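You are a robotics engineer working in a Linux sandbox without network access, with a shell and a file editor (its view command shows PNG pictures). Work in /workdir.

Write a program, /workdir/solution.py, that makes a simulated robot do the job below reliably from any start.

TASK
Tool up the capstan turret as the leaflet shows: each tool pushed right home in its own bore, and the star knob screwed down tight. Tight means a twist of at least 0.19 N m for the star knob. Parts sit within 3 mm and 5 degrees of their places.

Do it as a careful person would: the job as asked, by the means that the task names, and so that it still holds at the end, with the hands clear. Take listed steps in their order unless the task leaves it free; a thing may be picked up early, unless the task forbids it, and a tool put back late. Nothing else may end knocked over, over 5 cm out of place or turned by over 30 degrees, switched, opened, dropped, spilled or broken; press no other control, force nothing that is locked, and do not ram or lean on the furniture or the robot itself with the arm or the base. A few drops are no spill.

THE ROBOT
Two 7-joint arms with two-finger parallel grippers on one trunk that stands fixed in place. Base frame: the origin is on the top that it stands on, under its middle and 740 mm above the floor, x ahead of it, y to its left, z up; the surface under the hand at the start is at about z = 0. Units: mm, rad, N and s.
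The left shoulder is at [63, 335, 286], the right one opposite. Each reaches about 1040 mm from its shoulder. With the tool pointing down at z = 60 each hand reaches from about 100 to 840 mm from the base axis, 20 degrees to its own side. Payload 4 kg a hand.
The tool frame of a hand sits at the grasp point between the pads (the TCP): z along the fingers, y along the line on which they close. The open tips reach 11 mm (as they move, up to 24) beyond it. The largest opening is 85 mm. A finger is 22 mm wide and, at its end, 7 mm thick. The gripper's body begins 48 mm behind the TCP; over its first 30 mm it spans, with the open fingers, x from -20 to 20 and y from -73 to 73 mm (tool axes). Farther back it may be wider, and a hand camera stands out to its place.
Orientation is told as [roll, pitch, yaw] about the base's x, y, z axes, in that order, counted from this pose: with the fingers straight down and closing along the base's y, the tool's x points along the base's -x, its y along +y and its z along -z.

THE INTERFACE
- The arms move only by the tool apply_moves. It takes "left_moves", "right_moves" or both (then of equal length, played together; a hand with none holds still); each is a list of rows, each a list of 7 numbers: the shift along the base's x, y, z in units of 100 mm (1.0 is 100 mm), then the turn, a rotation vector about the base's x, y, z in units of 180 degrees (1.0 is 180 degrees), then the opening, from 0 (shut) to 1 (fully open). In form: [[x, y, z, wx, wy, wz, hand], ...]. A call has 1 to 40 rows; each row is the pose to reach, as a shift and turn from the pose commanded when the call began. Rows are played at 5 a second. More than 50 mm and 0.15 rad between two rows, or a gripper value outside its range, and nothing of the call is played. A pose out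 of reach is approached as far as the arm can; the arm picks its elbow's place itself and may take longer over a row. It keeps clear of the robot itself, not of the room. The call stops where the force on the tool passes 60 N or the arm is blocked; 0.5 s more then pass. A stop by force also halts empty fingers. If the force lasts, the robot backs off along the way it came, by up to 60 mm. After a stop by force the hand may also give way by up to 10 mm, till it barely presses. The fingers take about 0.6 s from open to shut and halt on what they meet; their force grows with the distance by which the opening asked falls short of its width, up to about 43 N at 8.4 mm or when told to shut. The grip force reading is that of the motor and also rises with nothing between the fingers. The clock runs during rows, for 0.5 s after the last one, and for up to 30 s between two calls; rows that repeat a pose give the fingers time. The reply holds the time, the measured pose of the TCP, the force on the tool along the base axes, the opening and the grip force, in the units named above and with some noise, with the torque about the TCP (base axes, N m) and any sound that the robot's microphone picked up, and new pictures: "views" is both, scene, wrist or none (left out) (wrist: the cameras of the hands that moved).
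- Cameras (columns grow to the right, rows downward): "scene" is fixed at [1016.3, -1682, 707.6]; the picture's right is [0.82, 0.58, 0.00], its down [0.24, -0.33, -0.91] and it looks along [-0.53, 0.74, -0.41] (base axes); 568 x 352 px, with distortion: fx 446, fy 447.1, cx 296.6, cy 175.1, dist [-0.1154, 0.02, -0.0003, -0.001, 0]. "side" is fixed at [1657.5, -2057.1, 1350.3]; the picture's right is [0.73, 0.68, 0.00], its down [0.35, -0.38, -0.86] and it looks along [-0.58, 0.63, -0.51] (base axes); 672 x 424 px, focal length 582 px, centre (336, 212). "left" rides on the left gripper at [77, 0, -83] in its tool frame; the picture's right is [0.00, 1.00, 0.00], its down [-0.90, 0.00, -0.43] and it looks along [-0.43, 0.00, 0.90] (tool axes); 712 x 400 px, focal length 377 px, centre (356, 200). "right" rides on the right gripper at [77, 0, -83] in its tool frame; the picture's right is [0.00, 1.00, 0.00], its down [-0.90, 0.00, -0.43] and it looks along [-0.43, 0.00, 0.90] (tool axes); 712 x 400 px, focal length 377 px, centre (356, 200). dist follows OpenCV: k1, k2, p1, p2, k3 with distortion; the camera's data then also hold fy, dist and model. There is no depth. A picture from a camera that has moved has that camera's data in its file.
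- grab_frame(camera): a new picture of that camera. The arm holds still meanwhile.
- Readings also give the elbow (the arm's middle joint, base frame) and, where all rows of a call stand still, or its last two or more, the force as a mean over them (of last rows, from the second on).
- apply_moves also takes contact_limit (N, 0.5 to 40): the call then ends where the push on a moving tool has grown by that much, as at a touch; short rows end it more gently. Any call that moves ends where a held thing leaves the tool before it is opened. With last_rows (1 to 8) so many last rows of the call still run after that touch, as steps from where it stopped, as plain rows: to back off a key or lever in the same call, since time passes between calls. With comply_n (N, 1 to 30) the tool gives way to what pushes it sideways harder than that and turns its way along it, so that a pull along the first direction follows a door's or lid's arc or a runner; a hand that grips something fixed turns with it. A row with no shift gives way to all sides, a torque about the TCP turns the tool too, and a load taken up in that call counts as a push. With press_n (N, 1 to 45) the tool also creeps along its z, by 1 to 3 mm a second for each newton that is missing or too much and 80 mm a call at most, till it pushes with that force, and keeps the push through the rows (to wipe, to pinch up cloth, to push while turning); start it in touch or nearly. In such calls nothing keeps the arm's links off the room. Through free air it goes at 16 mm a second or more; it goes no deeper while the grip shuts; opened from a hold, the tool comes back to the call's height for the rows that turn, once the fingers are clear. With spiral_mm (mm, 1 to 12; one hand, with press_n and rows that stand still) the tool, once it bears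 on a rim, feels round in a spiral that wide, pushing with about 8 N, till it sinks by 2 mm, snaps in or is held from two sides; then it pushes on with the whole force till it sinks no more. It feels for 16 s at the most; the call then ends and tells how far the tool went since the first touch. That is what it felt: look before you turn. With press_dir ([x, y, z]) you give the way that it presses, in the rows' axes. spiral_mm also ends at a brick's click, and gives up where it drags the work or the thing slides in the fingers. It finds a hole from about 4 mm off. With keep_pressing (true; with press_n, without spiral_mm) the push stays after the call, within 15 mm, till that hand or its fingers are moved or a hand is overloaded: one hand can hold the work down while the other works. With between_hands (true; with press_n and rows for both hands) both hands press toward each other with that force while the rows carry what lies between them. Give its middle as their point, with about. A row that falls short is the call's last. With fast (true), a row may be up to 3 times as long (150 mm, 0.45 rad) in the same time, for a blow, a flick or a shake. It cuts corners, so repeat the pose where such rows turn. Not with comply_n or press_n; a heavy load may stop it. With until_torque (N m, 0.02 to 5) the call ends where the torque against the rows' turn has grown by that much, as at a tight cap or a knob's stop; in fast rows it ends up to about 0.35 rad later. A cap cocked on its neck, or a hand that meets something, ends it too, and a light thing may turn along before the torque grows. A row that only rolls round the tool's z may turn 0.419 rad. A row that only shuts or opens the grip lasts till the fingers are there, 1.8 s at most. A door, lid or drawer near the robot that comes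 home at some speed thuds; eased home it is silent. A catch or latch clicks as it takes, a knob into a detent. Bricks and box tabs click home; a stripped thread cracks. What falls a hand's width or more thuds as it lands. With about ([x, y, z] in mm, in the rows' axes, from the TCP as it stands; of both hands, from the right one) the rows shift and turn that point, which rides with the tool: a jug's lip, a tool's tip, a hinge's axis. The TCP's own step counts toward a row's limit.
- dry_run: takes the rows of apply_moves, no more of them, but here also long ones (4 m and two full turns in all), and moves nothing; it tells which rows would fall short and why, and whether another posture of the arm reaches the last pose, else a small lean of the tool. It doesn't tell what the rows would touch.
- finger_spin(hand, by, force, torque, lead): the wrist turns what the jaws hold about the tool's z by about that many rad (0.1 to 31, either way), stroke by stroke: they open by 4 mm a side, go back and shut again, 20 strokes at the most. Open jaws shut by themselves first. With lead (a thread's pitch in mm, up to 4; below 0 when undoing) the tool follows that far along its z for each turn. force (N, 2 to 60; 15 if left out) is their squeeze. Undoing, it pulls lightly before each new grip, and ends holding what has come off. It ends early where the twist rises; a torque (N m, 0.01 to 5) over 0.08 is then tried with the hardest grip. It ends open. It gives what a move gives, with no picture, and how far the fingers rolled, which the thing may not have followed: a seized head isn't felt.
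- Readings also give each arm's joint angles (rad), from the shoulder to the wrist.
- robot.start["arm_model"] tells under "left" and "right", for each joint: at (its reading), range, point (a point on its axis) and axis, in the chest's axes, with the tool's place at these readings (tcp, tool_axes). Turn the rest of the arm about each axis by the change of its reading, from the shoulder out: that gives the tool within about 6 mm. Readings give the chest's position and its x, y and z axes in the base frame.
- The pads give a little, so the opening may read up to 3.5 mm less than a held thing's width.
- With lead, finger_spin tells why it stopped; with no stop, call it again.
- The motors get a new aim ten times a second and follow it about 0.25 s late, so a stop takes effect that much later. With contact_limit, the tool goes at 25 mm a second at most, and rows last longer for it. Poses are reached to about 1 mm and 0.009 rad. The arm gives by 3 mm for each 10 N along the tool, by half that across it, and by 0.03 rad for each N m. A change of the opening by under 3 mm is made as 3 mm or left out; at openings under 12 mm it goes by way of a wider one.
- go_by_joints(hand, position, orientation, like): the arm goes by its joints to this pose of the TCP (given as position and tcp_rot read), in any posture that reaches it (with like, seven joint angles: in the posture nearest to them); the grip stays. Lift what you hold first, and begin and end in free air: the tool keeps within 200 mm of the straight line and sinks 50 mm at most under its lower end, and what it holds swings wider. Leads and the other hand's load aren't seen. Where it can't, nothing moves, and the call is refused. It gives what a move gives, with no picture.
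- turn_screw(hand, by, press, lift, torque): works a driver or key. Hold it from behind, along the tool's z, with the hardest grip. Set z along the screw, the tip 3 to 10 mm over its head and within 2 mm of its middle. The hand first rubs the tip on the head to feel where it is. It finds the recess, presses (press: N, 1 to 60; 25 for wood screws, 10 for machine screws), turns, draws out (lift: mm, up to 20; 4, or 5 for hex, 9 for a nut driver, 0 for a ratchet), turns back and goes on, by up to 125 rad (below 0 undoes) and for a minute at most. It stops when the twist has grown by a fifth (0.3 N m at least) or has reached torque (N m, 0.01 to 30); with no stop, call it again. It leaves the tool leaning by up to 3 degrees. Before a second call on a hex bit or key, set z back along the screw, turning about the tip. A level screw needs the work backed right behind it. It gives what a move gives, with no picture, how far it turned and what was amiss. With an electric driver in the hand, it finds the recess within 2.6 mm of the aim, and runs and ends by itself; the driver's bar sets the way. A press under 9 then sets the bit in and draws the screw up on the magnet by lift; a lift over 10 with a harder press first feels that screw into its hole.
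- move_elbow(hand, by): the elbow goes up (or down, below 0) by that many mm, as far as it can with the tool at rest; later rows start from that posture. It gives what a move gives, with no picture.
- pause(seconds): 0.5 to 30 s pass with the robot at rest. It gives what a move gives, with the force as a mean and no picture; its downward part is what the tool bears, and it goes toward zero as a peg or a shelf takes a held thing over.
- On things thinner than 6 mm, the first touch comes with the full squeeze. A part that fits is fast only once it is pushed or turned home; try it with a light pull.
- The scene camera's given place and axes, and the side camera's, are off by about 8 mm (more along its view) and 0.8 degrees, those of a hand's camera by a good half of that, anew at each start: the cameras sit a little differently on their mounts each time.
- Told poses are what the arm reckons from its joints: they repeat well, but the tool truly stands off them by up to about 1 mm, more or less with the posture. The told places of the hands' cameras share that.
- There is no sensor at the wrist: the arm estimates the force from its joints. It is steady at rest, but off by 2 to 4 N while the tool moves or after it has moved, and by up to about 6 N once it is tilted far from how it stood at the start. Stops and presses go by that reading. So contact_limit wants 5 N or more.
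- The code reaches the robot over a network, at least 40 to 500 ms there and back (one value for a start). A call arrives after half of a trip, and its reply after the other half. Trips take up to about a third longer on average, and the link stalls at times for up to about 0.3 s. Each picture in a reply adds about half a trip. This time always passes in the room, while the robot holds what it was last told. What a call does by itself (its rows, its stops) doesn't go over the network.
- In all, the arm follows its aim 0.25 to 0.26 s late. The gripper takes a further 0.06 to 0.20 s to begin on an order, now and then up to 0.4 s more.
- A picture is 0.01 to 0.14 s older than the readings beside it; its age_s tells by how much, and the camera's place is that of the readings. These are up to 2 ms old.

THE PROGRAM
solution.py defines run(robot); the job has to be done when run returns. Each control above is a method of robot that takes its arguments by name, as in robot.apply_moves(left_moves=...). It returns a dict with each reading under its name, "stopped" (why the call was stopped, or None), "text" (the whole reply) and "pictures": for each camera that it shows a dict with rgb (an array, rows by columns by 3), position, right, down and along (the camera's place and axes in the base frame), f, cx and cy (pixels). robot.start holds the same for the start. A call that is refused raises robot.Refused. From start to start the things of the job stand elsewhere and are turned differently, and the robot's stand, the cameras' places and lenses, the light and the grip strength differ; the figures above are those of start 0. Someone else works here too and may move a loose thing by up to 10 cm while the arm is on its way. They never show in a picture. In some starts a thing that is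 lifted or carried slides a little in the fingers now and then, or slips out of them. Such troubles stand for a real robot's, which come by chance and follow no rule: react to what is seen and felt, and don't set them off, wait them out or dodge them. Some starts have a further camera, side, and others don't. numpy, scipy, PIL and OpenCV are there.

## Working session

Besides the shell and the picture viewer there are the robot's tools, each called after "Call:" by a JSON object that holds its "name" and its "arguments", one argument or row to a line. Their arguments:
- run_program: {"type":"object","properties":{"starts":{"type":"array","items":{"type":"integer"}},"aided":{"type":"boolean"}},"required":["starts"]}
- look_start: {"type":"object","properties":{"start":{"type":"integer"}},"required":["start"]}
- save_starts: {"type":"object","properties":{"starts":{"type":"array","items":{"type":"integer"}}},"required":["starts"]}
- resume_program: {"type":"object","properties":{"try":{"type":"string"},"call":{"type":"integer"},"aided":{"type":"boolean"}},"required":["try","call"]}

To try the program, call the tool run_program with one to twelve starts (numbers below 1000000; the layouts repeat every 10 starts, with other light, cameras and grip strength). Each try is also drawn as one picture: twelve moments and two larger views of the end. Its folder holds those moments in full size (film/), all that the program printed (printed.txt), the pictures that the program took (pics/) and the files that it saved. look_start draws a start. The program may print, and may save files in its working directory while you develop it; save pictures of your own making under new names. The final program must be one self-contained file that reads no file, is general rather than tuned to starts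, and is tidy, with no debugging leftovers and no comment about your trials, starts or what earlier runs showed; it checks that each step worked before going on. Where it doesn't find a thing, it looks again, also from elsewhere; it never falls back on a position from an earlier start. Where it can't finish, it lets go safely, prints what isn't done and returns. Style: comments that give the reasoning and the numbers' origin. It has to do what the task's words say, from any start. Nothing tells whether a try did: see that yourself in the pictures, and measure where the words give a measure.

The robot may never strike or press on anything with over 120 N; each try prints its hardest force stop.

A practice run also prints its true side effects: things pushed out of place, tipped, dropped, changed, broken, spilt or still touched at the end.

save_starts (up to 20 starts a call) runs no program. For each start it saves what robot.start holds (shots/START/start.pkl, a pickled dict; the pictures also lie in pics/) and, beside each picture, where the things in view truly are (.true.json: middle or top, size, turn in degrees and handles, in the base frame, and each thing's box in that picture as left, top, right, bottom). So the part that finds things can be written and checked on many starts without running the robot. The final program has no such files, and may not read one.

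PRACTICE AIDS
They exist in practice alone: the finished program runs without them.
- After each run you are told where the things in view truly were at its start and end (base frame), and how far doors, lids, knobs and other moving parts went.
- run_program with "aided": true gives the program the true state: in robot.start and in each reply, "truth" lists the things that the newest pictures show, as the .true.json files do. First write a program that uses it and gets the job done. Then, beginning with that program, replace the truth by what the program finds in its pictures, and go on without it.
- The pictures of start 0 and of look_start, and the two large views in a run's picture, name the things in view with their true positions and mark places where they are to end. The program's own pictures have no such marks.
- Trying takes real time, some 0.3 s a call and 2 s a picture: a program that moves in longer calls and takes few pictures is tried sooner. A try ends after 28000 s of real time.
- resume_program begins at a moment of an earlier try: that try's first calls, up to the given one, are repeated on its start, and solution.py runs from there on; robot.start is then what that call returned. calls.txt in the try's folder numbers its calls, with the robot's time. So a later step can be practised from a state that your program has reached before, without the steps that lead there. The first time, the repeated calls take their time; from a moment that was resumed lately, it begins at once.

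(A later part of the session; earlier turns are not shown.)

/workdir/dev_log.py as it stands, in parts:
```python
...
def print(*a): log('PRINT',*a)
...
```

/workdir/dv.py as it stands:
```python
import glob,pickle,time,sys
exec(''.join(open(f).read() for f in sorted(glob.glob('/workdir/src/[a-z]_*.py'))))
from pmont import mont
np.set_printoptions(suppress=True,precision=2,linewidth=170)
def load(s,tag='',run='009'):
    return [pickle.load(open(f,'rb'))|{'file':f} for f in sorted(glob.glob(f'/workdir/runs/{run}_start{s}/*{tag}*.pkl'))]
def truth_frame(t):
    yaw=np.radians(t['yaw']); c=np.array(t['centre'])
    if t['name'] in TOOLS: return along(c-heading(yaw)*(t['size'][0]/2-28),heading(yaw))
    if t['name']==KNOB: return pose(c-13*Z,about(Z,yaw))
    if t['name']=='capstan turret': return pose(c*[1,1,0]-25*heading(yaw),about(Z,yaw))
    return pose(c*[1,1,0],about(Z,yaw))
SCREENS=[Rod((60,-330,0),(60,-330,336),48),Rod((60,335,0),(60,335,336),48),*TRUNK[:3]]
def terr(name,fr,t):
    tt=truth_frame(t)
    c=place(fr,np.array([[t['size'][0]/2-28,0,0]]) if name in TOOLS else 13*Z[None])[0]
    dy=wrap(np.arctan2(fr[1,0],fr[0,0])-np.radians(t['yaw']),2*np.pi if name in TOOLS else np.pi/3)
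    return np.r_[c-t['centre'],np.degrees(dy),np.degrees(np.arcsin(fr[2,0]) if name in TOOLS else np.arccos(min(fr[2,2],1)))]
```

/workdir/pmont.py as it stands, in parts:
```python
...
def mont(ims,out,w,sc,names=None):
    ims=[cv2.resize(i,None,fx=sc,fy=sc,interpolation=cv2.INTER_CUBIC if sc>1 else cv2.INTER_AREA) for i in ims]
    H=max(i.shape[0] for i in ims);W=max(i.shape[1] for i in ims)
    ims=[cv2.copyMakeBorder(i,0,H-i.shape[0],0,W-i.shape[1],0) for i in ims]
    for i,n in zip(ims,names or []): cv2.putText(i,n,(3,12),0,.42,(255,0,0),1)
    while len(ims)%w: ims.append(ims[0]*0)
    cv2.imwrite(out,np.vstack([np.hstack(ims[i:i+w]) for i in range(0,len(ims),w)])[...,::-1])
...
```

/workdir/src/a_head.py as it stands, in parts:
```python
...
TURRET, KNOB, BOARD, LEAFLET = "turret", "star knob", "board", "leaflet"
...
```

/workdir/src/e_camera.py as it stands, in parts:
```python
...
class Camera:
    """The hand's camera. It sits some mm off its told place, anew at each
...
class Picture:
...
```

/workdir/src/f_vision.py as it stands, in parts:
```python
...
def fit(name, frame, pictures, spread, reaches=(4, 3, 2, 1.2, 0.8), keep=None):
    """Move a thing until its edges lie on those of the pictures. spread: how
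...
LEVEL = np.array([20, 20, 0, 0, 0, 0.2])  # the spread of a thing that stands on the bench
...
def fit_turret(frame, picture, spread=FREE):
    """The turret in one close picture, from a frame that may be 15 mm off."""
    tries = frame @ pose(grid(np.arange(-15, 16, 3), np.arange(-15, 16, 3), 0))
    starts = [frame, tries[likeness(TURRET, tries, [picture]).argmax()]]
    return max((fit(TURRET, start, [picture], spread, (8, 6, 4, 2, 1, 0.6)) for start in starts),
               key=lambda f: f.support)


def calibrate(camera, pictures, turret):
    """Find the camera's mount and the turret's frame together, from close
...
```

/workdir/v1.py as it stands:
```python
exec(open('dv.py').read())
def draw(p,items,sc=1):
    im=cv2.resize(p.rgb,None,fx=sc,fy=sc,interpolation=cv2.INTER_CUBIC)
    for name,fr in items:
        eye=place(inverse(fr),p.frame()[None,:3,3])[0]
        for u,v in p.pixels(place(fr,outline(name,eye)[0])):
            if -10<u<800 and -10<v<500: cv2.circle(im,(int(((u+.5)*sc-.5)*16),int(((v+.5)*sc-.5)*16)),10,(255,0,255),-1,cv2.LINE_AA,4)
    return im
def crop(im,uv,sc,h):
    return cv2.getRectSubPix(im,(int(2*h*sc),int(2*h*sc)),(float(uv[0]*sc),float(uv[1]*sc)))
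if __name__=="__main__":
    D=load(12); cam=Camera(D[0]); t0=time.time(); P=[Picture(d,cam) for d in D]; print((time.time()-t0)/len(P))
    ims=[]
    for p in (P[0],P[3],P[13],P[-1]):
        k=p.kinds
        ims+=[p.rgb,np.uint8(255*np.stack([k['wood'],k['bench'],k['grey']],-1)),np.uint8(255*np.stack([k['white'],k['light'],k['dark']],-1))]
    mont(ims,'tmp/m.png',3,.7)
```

Call:
{"name": "run_program", "arguments": {
  "starts": [20,21,22,26,27,28],
  "aided": true
}}

```text
start 20: the program ran to its end; ended at 1274 s after 440 calls; force stops 0; side effects: none; picture: runs/016_start20/film.png
truly, at the start (base frame, mm): capstan turret middle [222.0, -639.0, 49.0], turned 81.0 degrees; stock stop middle [416.0, -786.0, 13.0], turned -76.0 degrees; countersink middle [345.0, -641.0, 14.0], turned -60.0 degrees; drill chuck middle [57.0, -878.0, 17.0], turned -89.0 degrees; tap holder middle [207.0, -268.0, 27.0], turned -15.0 degrees; knurling head middle [102.0, -1087.0, 19.0], turned -82.0 degrees; die holder middle [389.0, -444.0, 33.0], turned 93.0 degrees; star knob middle [392.0, -335.0, 25.0], turned 120.0 degrees; turret parts board middle [281.0, -369.0, 8.0], turned 85.0 degrees; brown postal box left front ear middle [358.0, 70.0, 2.0], turned to 0.0 degrees (shut 90.0, open 0.0); brown postal box left side middle [267.0, 69.0, 2.0], turned to 0.0 degrees (shut 90.0, open 0.0); brown postal box inner wall middle [402.0, 170.0, 2.0], turned to 0.0 degrees (shut 90.0, open 0.0); brown postal box wall top middle [380.0, 170.0, 2.0], turned to 0.0 degrees (shut 90.0, open 0.0)
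truly, at the end (base frame, mm): capstan turret middle [222.0, -639.0, 49.0], turned 81.0 degrees; stock stop middle [270.0, -706.0, 63.0], turned -39.0 degrees; countersink middle [208.0, -728.0, 64.0], turned -99.0 degrees; drill chuck middle [155.0, -688.0, 63.0], turned -159.0 degrees; tap holder middle [161.0, -618.0, 63.0], turned 141.0 degrees; knurling head middle [227.0, -605.0, 63.0], turned 81.0 degrees; die holder middle [268.0, -645.0, 64.0], turned 21.0 degrees; star knob middle [218.0, -664.0, 101.0], turned -65.0 degrees; turret leaflet middle [-66.0, -661.0, 133.0], turned 94.0 degrees; brown postal box right front ear middle [358.0, 270.0, 2.0], turned to 0.0 degrees (shut 90.0, open 0.0); turret parts board middle [250.0, -979.0, 8.0], turned 83.0 degrees; brown postal box right side middle [267.0, 271.0, 2.0], turned to 0.0 degrees (shut 90.0, open 0.0); brown postal box inner wall middle [402.0, 170.0, 2.0], turned to 0.0 degrees (shut 90.0, open 0.0); brown postal box wall top middle [380.0, 170.0, 2.0], turned to 0.0 degrees (shut 90.0, open 0.0); brown postal box front wall middle [358.0, 170.0, 2.0], turned to -0.0 degrees (shut 90.0, open 0.0)
truly, parts that move: brown postal box left front ear turns from 90 (shut) to 0 (open) degrees: 0 at the start, 0 to 0 on the way, 0 at the end; brown postal box left side turns from 90 (shut) to 0 (open) degrees: 0 at the start, 0 to 0 on the way, 0 at the end; brown postal box inner wall turns from 90 (shut) to 0 (open) degrees: 0 at the start, 0 to 0 on the way, 0 at the end; brown postal box wall top turns from 90 (shut) to 0 (open) degrees: 0 at the start, 0 to 0 on the way, 0 at the end; brown postal box front wall turns from 90 (shut) to 0 (open) degrees: -0 at the start, -0 to -0 on the way, -0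 at the end; brown postal box right front ear turns from 90 (shut) to 0 (open) degrees: 0 at the start, 0 to 0 on the way, 0 at the end; brown postal box right side turns from 90 (shut) to 0 (open) degrees: 0 at the start, 0 to 0 on the way, 0 at the end; brown postal box left back ear turns from 90 (shut) to 0 (open) degrees: 0 at the start, 0 to 0 on the way, 0 at the end

start 21: the program ran to its end; ended at 1806 s after 666 calls; force stops 0; side effects: none; picture: runs/016_start21/film.png
truly, at the start (base frame, mm): capstan turret middle [221.0, -685.0, 49.0], turned 97.0 degrees; stock stop middle [155.0, -1068.0, 25.0], turned -137.0 degrees; countersink middle [179.0, -362.0, 26.0], turned 23.0 degrees; drill chuck middle [384.0, -746.0, 17.0], turned -60.0 degrees; tap holder middle [430.0, -307.0, 15.0], turned 131.0 degrees; knurling head middle [363.0, -1003.0, 31.0], turned -134.0 degrees; die holder middle [414.0, -484.0, 33.0], turned 29.0 degrees; star knob middle [320.0, -392.0, 25.0], turned 31.0 degrees; turret parts board middle [279.0, -396.0, 8.0], turned 97.0 degrees; brown postal box left front ear middle [358.0, 70.0, 2.0], turned to 0.0 degrees (shut 90.0, open 0.0); brown postal box left side middle [267.0, 69.0, 2.0], turned to 0.0 degrees (shut 90.0, open 0.0)
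truly, at the end (base frame, mm): capstan turret middle [221.0, -685.0, 49.0], turned 97.0 degrees; stock stop middle [285.0, -737.0, 64.0], turned -23.0 degrees; countersink middle [231.0, -775.0, 63.0], turned -83.0 degrees; drill chuck middle [169.0, -750.0, 63.0], turned -143.0 degrees; tap holder middle [156.0, -681.0, 63.0], turned 157.0 degrees; knurling head middle [216.0, -651.0, 63.0], turned 97.0 degrees; die holder middle [266.0, -678.0, 64.0], turned 37.0 degrees; star knob middle [223.0, -710.0, 101.0], turned -125.0 degrees; turret leaflet middle [-69.0, -700.0, 133.0], turned 103.0 degrees; vee block middle [360.0, 390.0, 13.0], turned 96.0 degrees; turret parts board middle [279.0, -396.0, 8.0], turned 97.0 degrees; setting block middle [260.0, 400.0, 10.0], turned 85.0 degrees; brown postal box right front ear middle [358.0, 270.0, 2.0], turned to 0.0 degrees (shut 90.0, open 0.0); brown postal box right side middle [267.0, 271.0, 2.0], turned to 0.0 degrees (shut 90.0, open 0.0); brown postal box inner wall middle [402.0, 170.0, 2.0], turned to 0.0 degrees (shut 90.0, open 0.0); slip gauge case middle [160.0, 395.0, 11.0], turned 93.0 degrees
truly, parts that move: brown postal box left front ear turns from 90 (shut) to 0 (open) degrees: 0 at the start, 0 to 0 on the way, 0 at the end; brown postal box left side turns from 90 (shut) to 0 (open) degrees: 0 at the start, 0 to 0 on the way, 0 at the end; brown postal box inner wall turns from 90 (shut) to 0 (open) degrees: 0 at the start, 0 to 0 on the way, 0 at the end; brown postal box wall top turns from 90 (shut) to 0 (open) degrees: 0 at the start, 0 to 0 on the way, 0 at the end; brown postal box front wall turns from 90 (shut) to 0 (open) degrees: -0 at the start, -0 to -0 on the way, -0 at the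 end; brown postal box right front ear turns from 90 (shut) to 0 (open) degrees: 0 at the start, 0 to 0 on the way, 0 at the end; brown postal box right side turns from 90 (shut) to 0 (open) degrees: 0 at the start, 0 to 0 on the way, 0 at the end; brown postal box left back ear turns from 90 (shut) to 0 (open) degrees: 0 at the start, 0 to 0 on the way, 0 at the end

start 22: the program ran to its end; ended at 1011 s after 374 calls; force stops 0; side effects: none; picture: runs/016_start22/film.png
truly, at the start (base frame, mm): capstan turret middle [221.0, -658.0, 49.0], turned 97.0 degrees; stock stop middle [157.0, -1085.0, 17.0], turned -104.0 degrees; countersink middle [359.0, -631.0, 14.0], turned 152.0 degrees; drill chuck middle [306.0, -897.0, 29.0], turned 39.0 degrees; tap holder middle [283.0, -429.0, 27.0], turned -11.0 degrees; knurling head middle [387.0, -1016.0, 31.0], turned -36.0 degrees; die holder middle [344.0, -221.0, 21.0], turned 166.0 degrees; star knob middle [427.0, -378.0, 14.0], turned 172.0 degrees; turret leaflet middle [-81.0, -661.0, 133.0], turned 85.0 degrees; brown postal box left front ear middle [358.0, 70.0, 2.0], turned to 0.0 degrees (shut 90.0, open 0.0); brown postal box inner wall middle [402.0, 170.0, 2.0], turned to 0.0 degrees (shut 90.0, open 0.0); brown postal box wall top middle [380.0, 170.0, 2.0], turned to 0.0 degrees (shut 90.0, open 0.0); brown postal box left side middle [267.0, 69.0, 2.0], turned to 0.0 degrees (shut 90.0, open 0.0); brown postal box front wall middle [357.0, 170.0, 2.0], turned to -0.0 degrees (shut 90.0, open 0.0)
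truly, at the end (base frame, mm): capstan turret middle [221.0, -658.0, 49.0], turned 97.0 degrees; stock stop middle [286.0, -709.0, 64.0], turned -23.0 degrees; countersink middle [231.0, -748.0, 63.0], turned -83.0 degrees; drill chuck middle [170.0, -723.0, 63.0], turned -143.0 degrees; tap holder middle [156.0, -654.0, 63.0], turned 157.0 degrees; knurling head middle [217.0, -624.0, 63.0], turned 97.0 degrees; die holder middle [266.0, -651.0, 64.0], turned 37.0 degrees; star knob middle [224.0, -683.0, 101.0], turned 114.0 degrees; turret leaflet middle [-81.0, -661.0, 133.0], turned 85.0 degrees; vee block middle [360.0, 390.0, 13.0], turned 96.0 degrees; setting block middle [260.0, 400.0, 10.0], turned 85.0 degrees; brown postal box right front ear middle [358.0, 270.0, 2.0], turned to 0.0 degrees (shut 90.0, open 0.0); turret parts board middle [273.0, -363.0, 8.0], turned 83.0 degrees; brown postal box right side middle [267.0, 271.0, 2.0], turned to 0.0 degrees (shut 90.0, open 0.0); slip gauge case middle [160.0, 395.0, 11.0], turned 93.0 degrees; brown postal box inner wall middle [402.0, 170.0, 2.0], turned to 0.0 degrees (shut 90.0, open 0.0)
truly, parts that move: brown postal box left front ear turns from 90 (shut) to 0 (open) degrees: 0 at the start, 0 to 0 on the way, 0 at the end; brown postal box inner wall turns from 90 (shut) to 0 (open) degrees: 0 at the start, 0 to 0 on the way, 0 at the end; brown postal box wall top turns from 90 (shut) to 0 (open) degrees: 0 at the start, 0 to 0 on the way, 0 at the end; brown postal box left side turns from 90 (shut) to 0 (open) degrees: 0 at the start, 0 to 0 on the way, 0 at the end; brown postal box front wall turns from 90 (shut) to 0 (open) degrees: -0 at the start, -0 to -0 on the way, -0 at the end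; brown postal box right front ear turns from 90 (shut) to 0 (open) degrees: 0 at the start, 0 to 0 on the way, 0 at the end; brown postal box right side turns from 90 (shut) to 0 (open) degrees: 0 at the start, 0 to 0 on the way, 0 at the end; brown postal box left back ear turns from 90 (shut) to 0 (open) degrees: 0 at the start, 0 to 0 on the way, 0 at the end

start 26: the program ran to its end; ended at 900 s after 356 calls; force stops 0; side effects: none; picture: runs/016_start26/film.png
truly, at the start (base frame, mm): capstan turret middle [221.0, -654.0, 49.0], turned 85.0 degrees; stock stop middle [387.0, -906.0, 25.0], turned 35.0 degrees; countersink middle [182.0, -429.0, 26.0], turned -172.0 degrees; drill chuck middle [350.0, -761.0, 17.0], turned -83.0 degrees; tap holder middle [206.0, -309.0, 27.0], turned 77.0 degrees; knurling head middle [127.0, -917.0, 31.0], turned -34.0 degrees; die holder middle [355.0, -524.0, 21.0], turned 173.0 degrees; star knob middle [396.0, -398.0, 25.0], turned 55.0 degrees; turret leaflet middle [-90.0, -685.0, 133.0], turned 94.0 degrees; turret parts board middle [256.0, -977.0, 8.0], turned 82.0 degrees; brown postal box left front ear middle [358.0, 70.0, 2.0], turned to 0.0 degrees (shut 90.0, open 0.0); brown postal box left side middle [267.0, 69.0, 2.0], turned to 0.0 degrees (shut 90.0, open 0.0); brown postal box inner wall middle [402.0, 170.0, 2.0], turned to 0.0 degrees (shut 90.0, open 0.0); brown postal box wall top middle [380.0, 170.0, 2.0], turned to 0.0 degrees (shut 90.0, open 0.0)
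truly, at the end (base frame, mm): capstan turret middle [221.0, -654.0, 49.0], turned 85.0 degrees; stock stop middle [274.0, -717.0, 63.0], turned -35.0 degrees; countersink middle [213.0, -744.0, 63.0], turned -95.0 degrees; drill chuck middle [158.0, -707.0, 63.0], turned -155.0 degrees; tap holder middle [159.0, -637.0, 64.0], turned 145.0 degrees; knurling head middle [224.0, -619.0, 63.0], turned 85.0 degrees; die holder middle [268.0, -656.0, 64.0], turned 25.0 degrees; star knob middle [219.0, -679.0, 101.0], turned -167.0 degrees; vee block middle [360.0, 390.0, 13.0], turned 96.0 degrees; setting block middle [260.0, 400.0, 10.0], turned 85.0 degrees; turret parts board middle [256.0, -977.0, 8.0], turned 82.0 degrees; brown postal box right front ear middle [358.0, 270.0, 2.0], turned to 0.0 degrees (shut 90.0, open 0.0); brown postal box right side middle [267.0, 271.0, 2.0], turned to 0.0 degrees (shut 90.0, open 0.0); brown postal box inner wall middle [402.0, 170.0, 2.0], turned to 0.0 degrees (shut 90.0, open 0.0); slip gauge case middle [160.0, 395.0, 11.0], turned 93.0 degrees; brown postal box wall top middle [380.0, 170.0, 2.0], turned to 0.0 degrees (shut 90.0, open 0.0)
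truly, parts that move: brown postal box left front ear turns from 90 (shut) to 0 (open) degrees: 0 at the start, 0 to 0 on the way, 0 at the end; brown postal box left side turns from 90 (shut) to 0 (open) degrees: 0 at the start, 0 to 0 on the way, 0 at the end; brown postal box inner wall turns from 90 (shut) to 0 (open) degrees: 0 at the start, 0 to 0 on the way, 0 at the end; brown postal box wall top turns from 90 (shut) to 0 (open) degrees: 0 at the start, 0 to 0 on the way, 0 at the end; brown postal box front wall turns from 90 (shut) to 0 (open) degrees: -0 at the start, -0 to -0 on the way, -0 at the end; brown postal box right front ear turns from 90 (shut) to 0 (open) degrees: 0 at the start, 0 to 0 on the way, 0 at the end; brown postal box right side turns from 90 (shut) to 0 (open) degrees: 0 at the start, 0 to 0 on the way, 0 at the end; brown postal box left back ear turns from 90 (shut) to 0 (open) degrees: 0 at the start, 0 to 0 on the way, 0 at the end

start 27: the program ran to its end; ended at 973 s after 376 calls; force stops 0; side effects: none; picture: runs/016_start27/film.png
truly, at the start (base frame, mm): capstan turret middle [225.0, -695.0, 49.0], turned 99.0 degrees; stock stop middle [229.0, -954.0, 25.0], turned -64.0 degrees; countersink middle [237.0, -461.0, 26.0], turned -40.0 degrees; drill chuck middle [334.0, -792.0, 17.0], turned 97.0 degrees; tap holder middle [316.0, -253.0, 16.0], turned 108.0 degrees; knurling head middle [440.0, -880.0, 19.0], turned -56.0 degrees; die holder middle [185.0, -235.0, 21.0], turned 151.0 degrees; star knob middle [445.0, -363.0, 18.0], turned -114.0 degrees; turret leaflet middle [-103.0, -677.0, 133.0], turned 82.0 degrees; brown postal box left front ear middle [358.0, 70.0, 2.0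], turned to 0.0 degrees (shut 90.0, open 0.0); brown postal box inner wall middle [402.0, 170.0, 2.0], turned to 0.0 degrees (shut 90.0, open 0.0); brown postal box left side middle [267.0, 69.0, 2.0], turned to 0.0 degrees (shut 90.0, open 0.0); brown postal box wall top middle [380.0, 170.0, 2.0], turned to 0.0 degrees (shut 90.0, open 0.0); brown postal box front wall middle [358.0, 170.0, 2.0], turned to -0.0 degrees (shut 90.0, open 0.0)
truly, at the end (base frame, mm): capstan turret middle [225.0, -695.0, 49.0], turned 99.0 degrees; stock stop middle [291.0, -745.0, 63.0], turned -22.0 degrees; countersink middle [238.0, -785.0, 63.0], turned -82.0 degrees; drill chuck middle [176.0, -762.0, 63.0], turned -141.0 degrees; tap holder middle [160.0, -693.0, 63.0], turned 158.0 degrees; knurling head middle [220.0, -661.0, 63.0], turned 98.0 degrees; die holder middle [270.0, -687.0, 64.0], turned 39.0 degrees; star knob middle [228.0, -720.0, 101.0], turned -4.0 degrees; vee block middle [360.0, 390.0, 13.0], turned 96.0 degrees; setting block middle [260.0, 400.0, 10.0], turned 85.0 degrees; turret parts board middle [291.0, -401.0, 8.0], turned 96.0 degrees; brown postal box right front ear middle [358.0, 270.0, 2.0], turned to 0.0 degrees (shut 90.0, open 0.0); turret parts board middle [280.0, -965.0, 8.0], turned 94.0 degrees; brown postal box right side middle [267.0, 271.0, 2.0], turned to 0.0 degrees (shut 90.0, open 0.0); brown postal box inner wall middle [402.0, 170.0, 2.0], turned to 0.0 degrees (shut 90.0, open 0.0); slip gauge case middle [160.0, 395.0, 11.0], turned 93.0 degrees
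truly, parts that move: brown postal box left front ear turns from 90 (shut) to 0 (open) degrees: 0 at the start, 0 to 0 on the way, 0 at the end; brown postal box inner wall turns from 90 (shut) to 0 (open) degrees: 0 at the start, 0 to 0 on the way, 0 at the end; brown postal box left side turns from 90 (shut) to 0 (open) degrees: 0 at the start, 0 to 0 on the way, 0 at the end; brown postal box wall top turns from 90 (shut) to 0 (open) degrees: 0 at the start, 0 to 0 on the way, 0 at the end; brown postal box front wall turns from 90 (shut) to 0 (open) degrees: -0 at the start, -0 to -0 on the way, -0 at the end; brown postal box right front ear turns from 90 (shut) to 0 (open) degrees: 0 at the start, 0 to 0 on the way, 0 at the end; brown postal box right side turns from 90 (shut) to 0 (open) degrees: 0 at the start, 0 to 0 on the way, 0 at the end; brown postal box left back ear turns from 90 (shut) to 0 (open) degrees: 0 at the start, 0 to 0 on the way, 0 at the end

start 28: the program did not end by itself; ended at 261 s after 83 calls; force stops 0; side effects: none; picture: runs/016_start28/film.png
truly, at the start (base frame, mm): capstan turret middle [200.0, -276.0, 49.0], turned 89.0 degrees; stock stop middle [344.0, -442.0, 13.0], turned 172.0 degrees; countersink middle [132.0, -36.0, 26.0], turned -59.0 degrees; drill chuck middle [148.0, -728.0, 29.0], turned 118.0 degrees; tap holder middle [332.0, -100.0, 27.0], turned -143.0 degrees; knurling head middle [245.0, -510.0, 20.0], turned 103.0 degrees; die holder middle [69.0, -138.0, 21.0], turned -163.0 degrees; star knob middle [368.0, 59.0, 14.0], turned -58.0 degrees; turret parts board middle [237.0, -634.0, 8.0], turned 102.0 degrees; turret parts board middle [214.0, -5.0, 8.0], turned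 91.0 degrees
truly, at the end (base frame, mm): capstan turret middle [200.0, -276.0, 49.0], turned 89.0 degrees; stock stop middle [344.0, -442.0, 13.0], turned 172.0 degrees; countersink middle [132.0, -36.0, 26.0], turned -59.0 degrees; drill chuck middle [148.0, -728.0, 29.0], turned 118.0 degrees; tap holder middle [332.0, -100.0, 27.0], turned -143.0 degrees; knurling head middle [245.0, -510.0, 20.0], turned 103.0 degrees; die holder middle [69.0, -138.0, 21.0], turned -163.0 degrees; star knob middle [368.0, 59.0, 14.0], turned -58.0 degrees; turret parts board middle [237.0, -634.0, 8.0], turned 102.0 degrees; turret leaflet middle [-148.0, -293.0, 133.0], turned 86.0 degrees; brown postal box inner wall middle [352.0, 520.0, 2.0], turned to 0.0 degrees (shut 90.0, open 0.0); brown postal box wall top middle [330.0, 520.0, 2.0], turned to 0.0 degrees (shut 90.0, open 0.0); brown postal box left front ear middle [308.0, 420.0, 2.0], turned to 0.0 degrees (shut 90.0, open 0.0); brown postal box front wall middle [308.0, 520.0, 2.0], turned to -0.0 degrees (shut 90.0, open 0.0); brown postal box right front ear middle [309.0, 620.0, 2.0], turned to 0.0 degrees (shut 90.0, open 0.0); brown postal box left side middle [217.0, 419.0, 2.0], turned to 0.0 degrees (shut 90.0, open 0.0)
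truly, parts that move: brown postal box inner wall turns from 90 (shut) to 0 (open) degrees: 0 at the start, 0 to 0 on the way, 0 at the end; brown postal box wall top turns from 90 (shut) to 0 (open) degrees: 0 at the start, 0 to 0 on the way, 0 at the end; brown postal box left front ear turns from 90 (shut) to 0 (open) degrees: 0 at the start, 0 to 0 on the way, 0 at the end; brown postal box front wall turns from 90 (shut) to 0 (open) degrees: -0 at the start, -0 to -0 on the way, -0 at the end; brown postal box right front ear turns from 90 (shut) to 0 (open) degrees: 0 at the start, 0 to 0 on the way, 0 at the end; brown postal box left side turns from 90 (shut) to 0 (open) degrees: 0 at the start, 0 to 0 on the way, 0 at the end; brown postal box right side turns from 90 (shut) to 0 (open) degrees: 0 at the start, 0 to 0 on the way, 0 at the end
```

```bash
cd /workdir; tail -25 runs/016_start28/log.txt | cut -c1-200; cat runs/016_start28/printed.txt | tail -5; for s in 20 21 22 26 27; do echo == $s; grep "PRINT\|END\|left the\|> search" runs/016_start$s/log.txt | cut -c1-200; done
```

```text
  32.3  pic 1
  45.7  pic 2
  53.4  pic 3
  61.9  pic 4
  70.9  pic 5
  73.7  pic 6
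  82.0  pic 7
  90.4  pic 8
  96.9  pic 9
 108.6  pic 10
 121.8  pic 11
 133.3  pic 12
 138.8  pic 13
 150.0  pic 14
 162.0  pic 15
 174.0  pic 16
 179.6  pic 17
 189.4  pic 18
 198.6  pic 19
 205.8  pic 20
 218.7  pic 21
 230.4  pic 22
 243.6  pic 23
 255.1  pic 24
 260.6  pic 25
== 20
 215.3   apply_moves {} p [ 347.2 -645.7  112.1] F [ 0.1  0.4 -1.1] T [-0.08  0.12  0.  ] w 0.0 | stopped in row 4 (right hand): the held thing left the tool; the commanded pose is now the measured on
 215.3 PRINT the hand did not get where it should (stopped in row 4 (right hand): the held thing left the tool; the commanded pose is now the measured one); trying again
 369.0    go_by_joints {} p [  90.3 -751.2  143.3] F [-0.4  0.4 -0.5] T [-0.14  0.01  0.04] w 0.0 | heard: thud stopped (right hand): the held thing left the tool; the commanded pose is now the measur
 369.0 PRINT the arm stopped on its way (stopped (right hand): the held thing left the tool; the commanded pose is now the measured one); trying again
 760.2   > search countersink [ 336.8  -627.87   98.87] []
 859.4   > search drill chuck [ 102.37 -772.2   132.92] []
1273.2 PRINT all six tools are home and the star knob is tight
1273.2 END cpu 67 pics 94 calls 327
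== 21
 203.7   apply_moves {} p [ 384.2 -746.6  111.5] F [-0.5  0.2  1.2] T [ 0.14 -0.04 -0.24] w 17.6 | stopped in row 4 (right hand): the held thing left the tool; the commanded pose is now the measured o
 203.7 PRINT the hand did not get where it should (stopped in row 4 (right hand): the held thing left the tool; the commanded pose is now the measured one); trying again
 227.1 PRINT the drill chuck has slipped; trying again
 636.5   > search knurling head None []
 813.8 PRINT the knurling head is not to be found; trying again
 817.1   > search drill chuck [ 355.66 -144.65   14.48] []
 932.3   > search knurling head None []
1128.8 PRINT the knurling head is not to be found; trying again
1131.7   > search knurling head None []
1805.4 PRINT all six tools are home and the star knob is tight
1805.4 END cpu 83 pics 150 calls 495
== 22
1010.4 PRINT all six tools are home and the star knob is tight
1010.4 END cpu 65 pics 80 calls 278
== 26
 899.8 PRINT all six tools are home and the star knob is tight
 899.8 END cpu 60 pics 76 calls 265
== 27
 241.7 PRINT the fingers did not close on the stock stop as they should; trying again
 972.3 PRINT all six tools are home and the star knob is tight
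 972.3 END cpu 68 pics 79 calls 281
```

```bash
cd /workdir && free -m; cat /sys/fs/cgroup/memory.max /sys/fs/cgroup/memory.events 2>/dev/null; ls -la --time-style=full-iso runs/016_start28 | awk '{print $5,$7,$9}' | tail -14; tail -3 runs/016_start28/calls.txt; ls -la --time-style=full-iso runs/016_start2[0-7]/log.txt runs/016_start2[0-7]/000_prepare.pkl| awk '{print $7,$9}'; df -h /workdir | tail -1
```

```text
               total        used        free      shared  buff/cache   available
Mem:            3984         321        3705          13         163        3662
Swap:              0           0           0
858311 08:22:03.276709027 019_prepare.pkl
858154 08:22:08.283127905 020_prepare.pkl
858311 08:22:25.692274050 021_prepare.pkl
858311 08:22:32.712674242 022_prepare.pkl
858315 08:22:40.805597390 023_prepare.pkl
858311 08:22:47.435129556 024_prepare.pkl
858311 08:22:51.266408212 025_prepare.pkl
1896 00:00:00.000000000 calls.txt
4096 08:25:16.155135829 film
1439520 00:00:00.000000000 film.png
397 08:22:51.266408212 log.txt
4096 08:25:08.091135489 pics
0 08:19:40.986426963 printed.txt
99922 08:19:40.667853696 solution.py
81 258.0 s go_by_joints
82 260.6 s go_by_joints
83 260.7 s grab_frame
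08:20:03.889516095 runs/016_start20/000_prepare.pkl
08:38:25.771169134 runs/016_start20/log.txt
08:19:53.740217246 runs/016_start21/000_prepare.pkl
08:43:29.675181952 runs/016_start21/log.txt
08:19:52.171224503 runs/016_start22/000_prepare.pkl
08:36:09.295163378 runs/016_start22/log.txt
08:19:51.475086936 runs/016_start26/000_prepare.pkl
08:34:46.863159901 runs/016_start26/log.txt
08:20:04.701001945 runs/016_start27/000_prepare.pkl
08:35:57.395162876 runs/016_start27/log.txt
/dev/vda        252G  4.1G   78G   5% /
```

```bash
cd /workdir && dmesg 2>/dev/null | grep -i "oom\|killed" | tail -3; cat > q1.py <<'EOF'
exec(open('v1.py').read().split('if __name__')[0])
D=load(28,'prepare','016'); cam=Camera(D[0]); P=[Picture(d,cam,SCREENS) for d in D]
for i,d in enumerate(D): print(i, None if d['turret'] is None else (d['turret'][:2,3].round(), np.degrees(np.arctan2(d['turret'][1,0],d['turret'][0,0])).round()), d['mount'].round(2), len(d['leaflets']))
mont([p.rgb for p in P[:20]],'tmp/m.png',5,.45)
EOF
python q1.py
```

```text
0 None [0. 0. 0. 0. 0. 0.] 0
1 None [0. 0. 0. 0. 0. 0.] 0
2 None [0. 0. 0. 0. 0. 0.] 0
3 None [0. 0. 0. 0. 0. 0.] 0
4 None [0. 0. 0. 0. 0. 0.] 0
5 None [0. 0. 0. 0. 0. 0.] 0
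6 None [0. 0. 0. 0. 0. 0.] 0
7 None [0. 0. 0. 0. 0. 0.] 0
8 None [0. 0. 0. 0. 0. 0.] 0
9 (array([ 198., -300.]), np.float64(88.0)) [0. 0. 0. 0. 0. 0.] 1
10 (array([ 198., -300.]), np.float64(88.0)) [0. 0. 0. 0. 0. 0.] 1
11 (array([ 198., -300.]), np.float64(88.0)) [0. 0. 0. 0. 0. 0.] 1
12 (array([ 198., -300.]), np.float64(88.0)) [0. 0. 0. 0. 0. 0.] 1
13 (array([ 198., -300.]), np.float64(88.0)) [0. 0. 0. 0. 0. 0.] 1
14 None [  1.32  -1.22 -11.81  -0.     0.    -0.01] 1
15 (array([ 199., -301.]), np.float64(89.0)) [  1.32  -1.22 -11.81  -0.     0.    -0.01] 1
16 (array([ 199., -301.]), np.float64(89.0)) [  1.32  -1.22 -11.81  -0.     0.    -0.01] 1
17 (array([ 199., -301.]), np.float64(89.0)) [  1.32  -1.22 -11.81  -0.     0.    -0.01] 1
18 (array([ 199., -301.]), np.float64(89.0)) [  1.32  -1.22 -11.81  -0.     0.    -0.01] 1
19 (array([ 199., -301.]), np.float64(89.0)) [  1.32  -1.22 -11.81  -0.     0.    -0.01] 1
20 None [  1.59   1.03 -12.88   0.01   0.    -0.01] 1
21 (array([ 199., -301.]), np.float64(89.0)) [  1.59   1.03 -12.88   0.01   0.    -0.01] 1
22 (array([ 199., -301.]), np.float64(89.0)) [  1.59   1.03 -12.88   0.01   0.    -0.01] 1
23 (array([ 199., -301.]), np.float64(89.0)) [  1.59   1.03 -12.88   0.01   0.    -0.01] 1
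24 (array([ 199., -301.]), np.float64(89.0)) [  1.59   1.03 -12.88   0.01   0.    -0.01] 1
25 (array([ 199., -301.]), np.float64(89.0)) [  1.59   1.03 -12.88   0.01   0.    -0.01] 1
```

View /workdir/tmp/m.png

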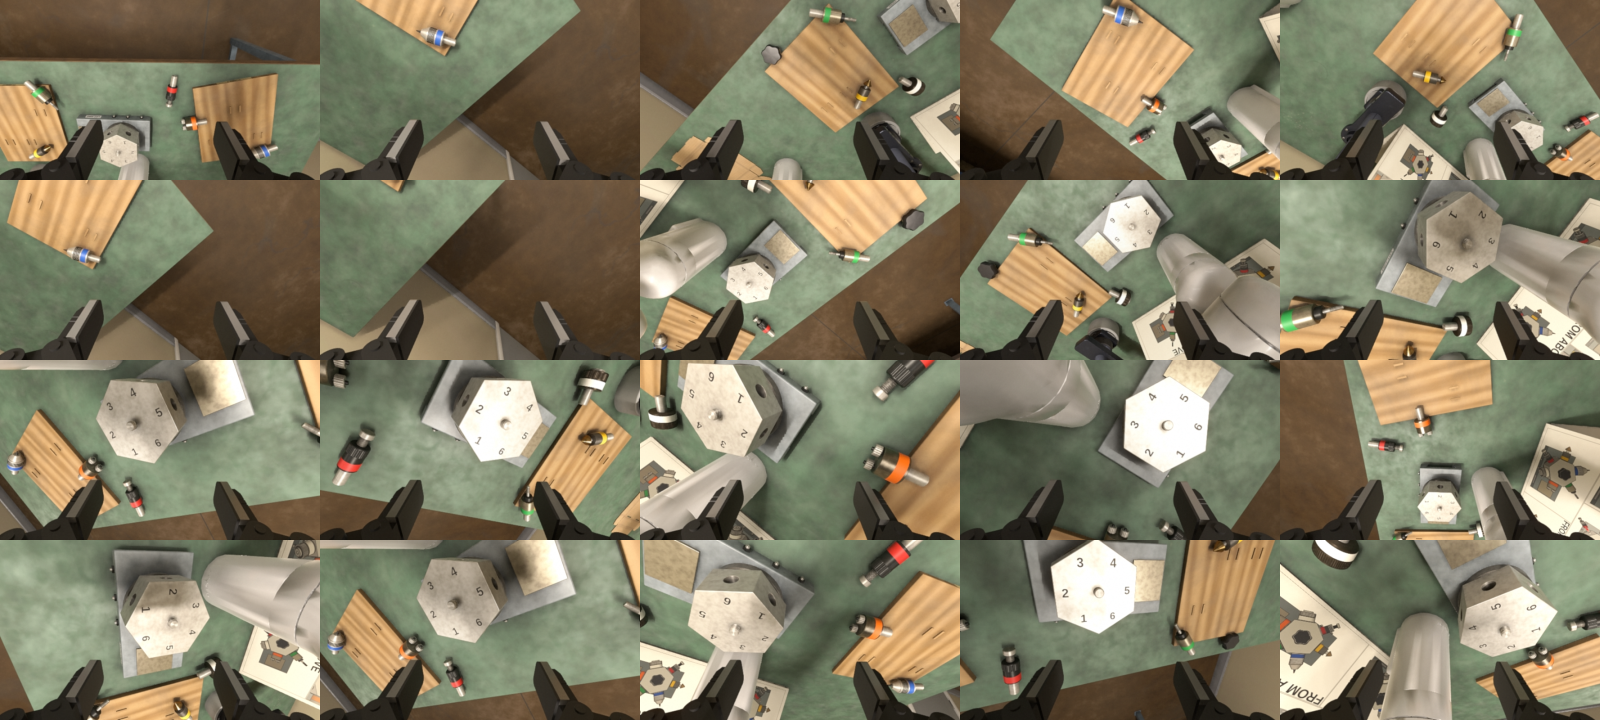

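```bash
cd /workdir && cat > q1.py <<'EOF'
exec(open('v1.py').read().split('if __name__')[0])
for s in (20,21,22,26,27,28):
    d=pickle.load(open(f'runs/016_start{s}/000_prepare.pkl','rb')); print(s,{k:v for k,v in d.items() if k in('f','fy','cx','cy','dist','model','age_s')},d['rgb'].shape,[k for k in d][:12])
D=load(28,'prepare','016'); cam=Camera(D[0]); P=[Picture(d,cam,SCREENS) for d in D]
for a in (9,15):
    cam.mount=np.zeros(6); fr=D[a]['turret']; close=P[a:a+5]
    print([round(fit_turret(fr,p).support,2) for p in close])
    t,s=calibrate(cam,close,fr); print(t[:3,3],s,cam.mount*[1,1,1,100,100,100],[round(fit(TURRET,t,[p],LEVEL*0,(1,)).support,2) for p in close])
mont([draw(p,[(TURRET,t)]) for p in close[:4]],'tmp/m.png',2,1)
EOF
python q1.py; grep -h "turret \[" runs/016*/log.txt | cut -c1-110
```

```text
20 {'f': 376.7, 'cx': 356.0, 'cy': 200.0, 'age_s': 0.027} (400, 712, 3) ['position', 'right', 'down', 'along', 'f', 'cx', 'cy', 'age_s', 'rgb', 'truth', 'hand', 'q']
21 {'f': 376.7, 'cx': 356.0, 'cy': 200.0, 'age_s': 0.049} (400, 712, 3) ['position', 'right', 'down', 'along', 'f', 'cx', 'cy', 'age_s', 'rgb', 'truth', 'hand', 'q']
22 {'f': 376.7, 'cx': 356.0, 'cy': 200.0, 'age_s': 0.045} (400, 712, 3) ['position', 'right', 'down', 'along', 'f', 'cx', 'cy', 'age_s', 'rgb', 'truth', 'hand', 'q']
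26 {'f': 376.7, 'cx': 356.0, 'cy': 200.0, 'age_s': 0.131} (400, 712, 3) ['position', 'right', 'down', 'along', 'f', 'cx', 'cy', 'age_s', 'rgb', 'truth', 'hand', 'q']
27 {'f': 376.7, 'cx': 356.0, 'cy': 200.0, 'age_s': 0.026} (400, 712, 3) ['position', 'right', 'down', 'along', 'f', 'cx', 'cy', 'age_s', 'rgb', 'truth', 'hand', 'q']
28 {'f': 376.7, 'cx': 356.0, 'cy': 200.0, 'age_s': 0.041} (400, 712, 3) ['position', 'right', 'down', 'along', 'f', 'cx', 'cy', 'age_s', 'rgb', 'truth', 'hand', 'q']
[np.float64(0.74), np.float64(0.75), np.float64(0.81), np.float64(0.83), np.float64(0.8)]
[ 198.85 -300.86   -0.  ] 0.5213974808107193 [  1.32  -1.22 -11.81  -0.31   0.06  -0.91] [np.float64(0.71), np.float64(0.52), np.float64(0.73), np.float64(0.74), np.float64(0.72)]
[np.float64(0.73), np.float64(0.76), np.float64(0.79), np.float64(0.82), np.float64(0.81)]
[ 198.57 -301.35    0.  ] 0.33249118195157296 [  1.59   1.02 -12.87   0.6    0.05  -1.17] [np.float64(0.68), np.float64(0.7), np.float64(0.78), np.float64(0.33), np.float64(0.8)]
 154.5 turret [ 217.5 -664.3    0. ] rpy[ 0.  0. 81.] mount [ 0.93  4.23 15.77 -0.43 -0.16  0.56] boards ['[ 2
1232.5  < refit_turret ['Picture', 'Picture'] cpu 0.9
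 140.5 turret [ 222.6 -708.7    0. ] rpy[-0.  -0.  96.5] mount [ 1.38  5.01  8.53 -0.07  1.03 -0.59] boards ['
1778.5  < refit_turret ['Picture', 'Picture'] cpu 0.7
 129.7 turret [ 224.9 -682.8    0. ] rpy[ 0.   0.  96.9] mount [-6.05  1.59 -6.3   0.68  0.08  0.9 ] boards ['
 997.2  < refit_turret ['Picture', 'Picture'] cpu 0.9
 116.0 turret [ 219.2 -678.6   -0. ] rpy[-0.   0.  85.1] mount [-1.26 -4.09 -3.85  0.97  0.41 -0.68] boards ['
 884.1  < refit_turret ['Picture', 'Picture'] cpu 0.9
 124.7 turret [ 228.5 -720.2   -0. ] rpy[ 0.   0.  98.5] mount [-4.54  4.06  0.03  0.31 -0.45 -0.21] boards ['
 956.0  < refit_turret ['Picture', 'Picture'] cpu 0.8
```

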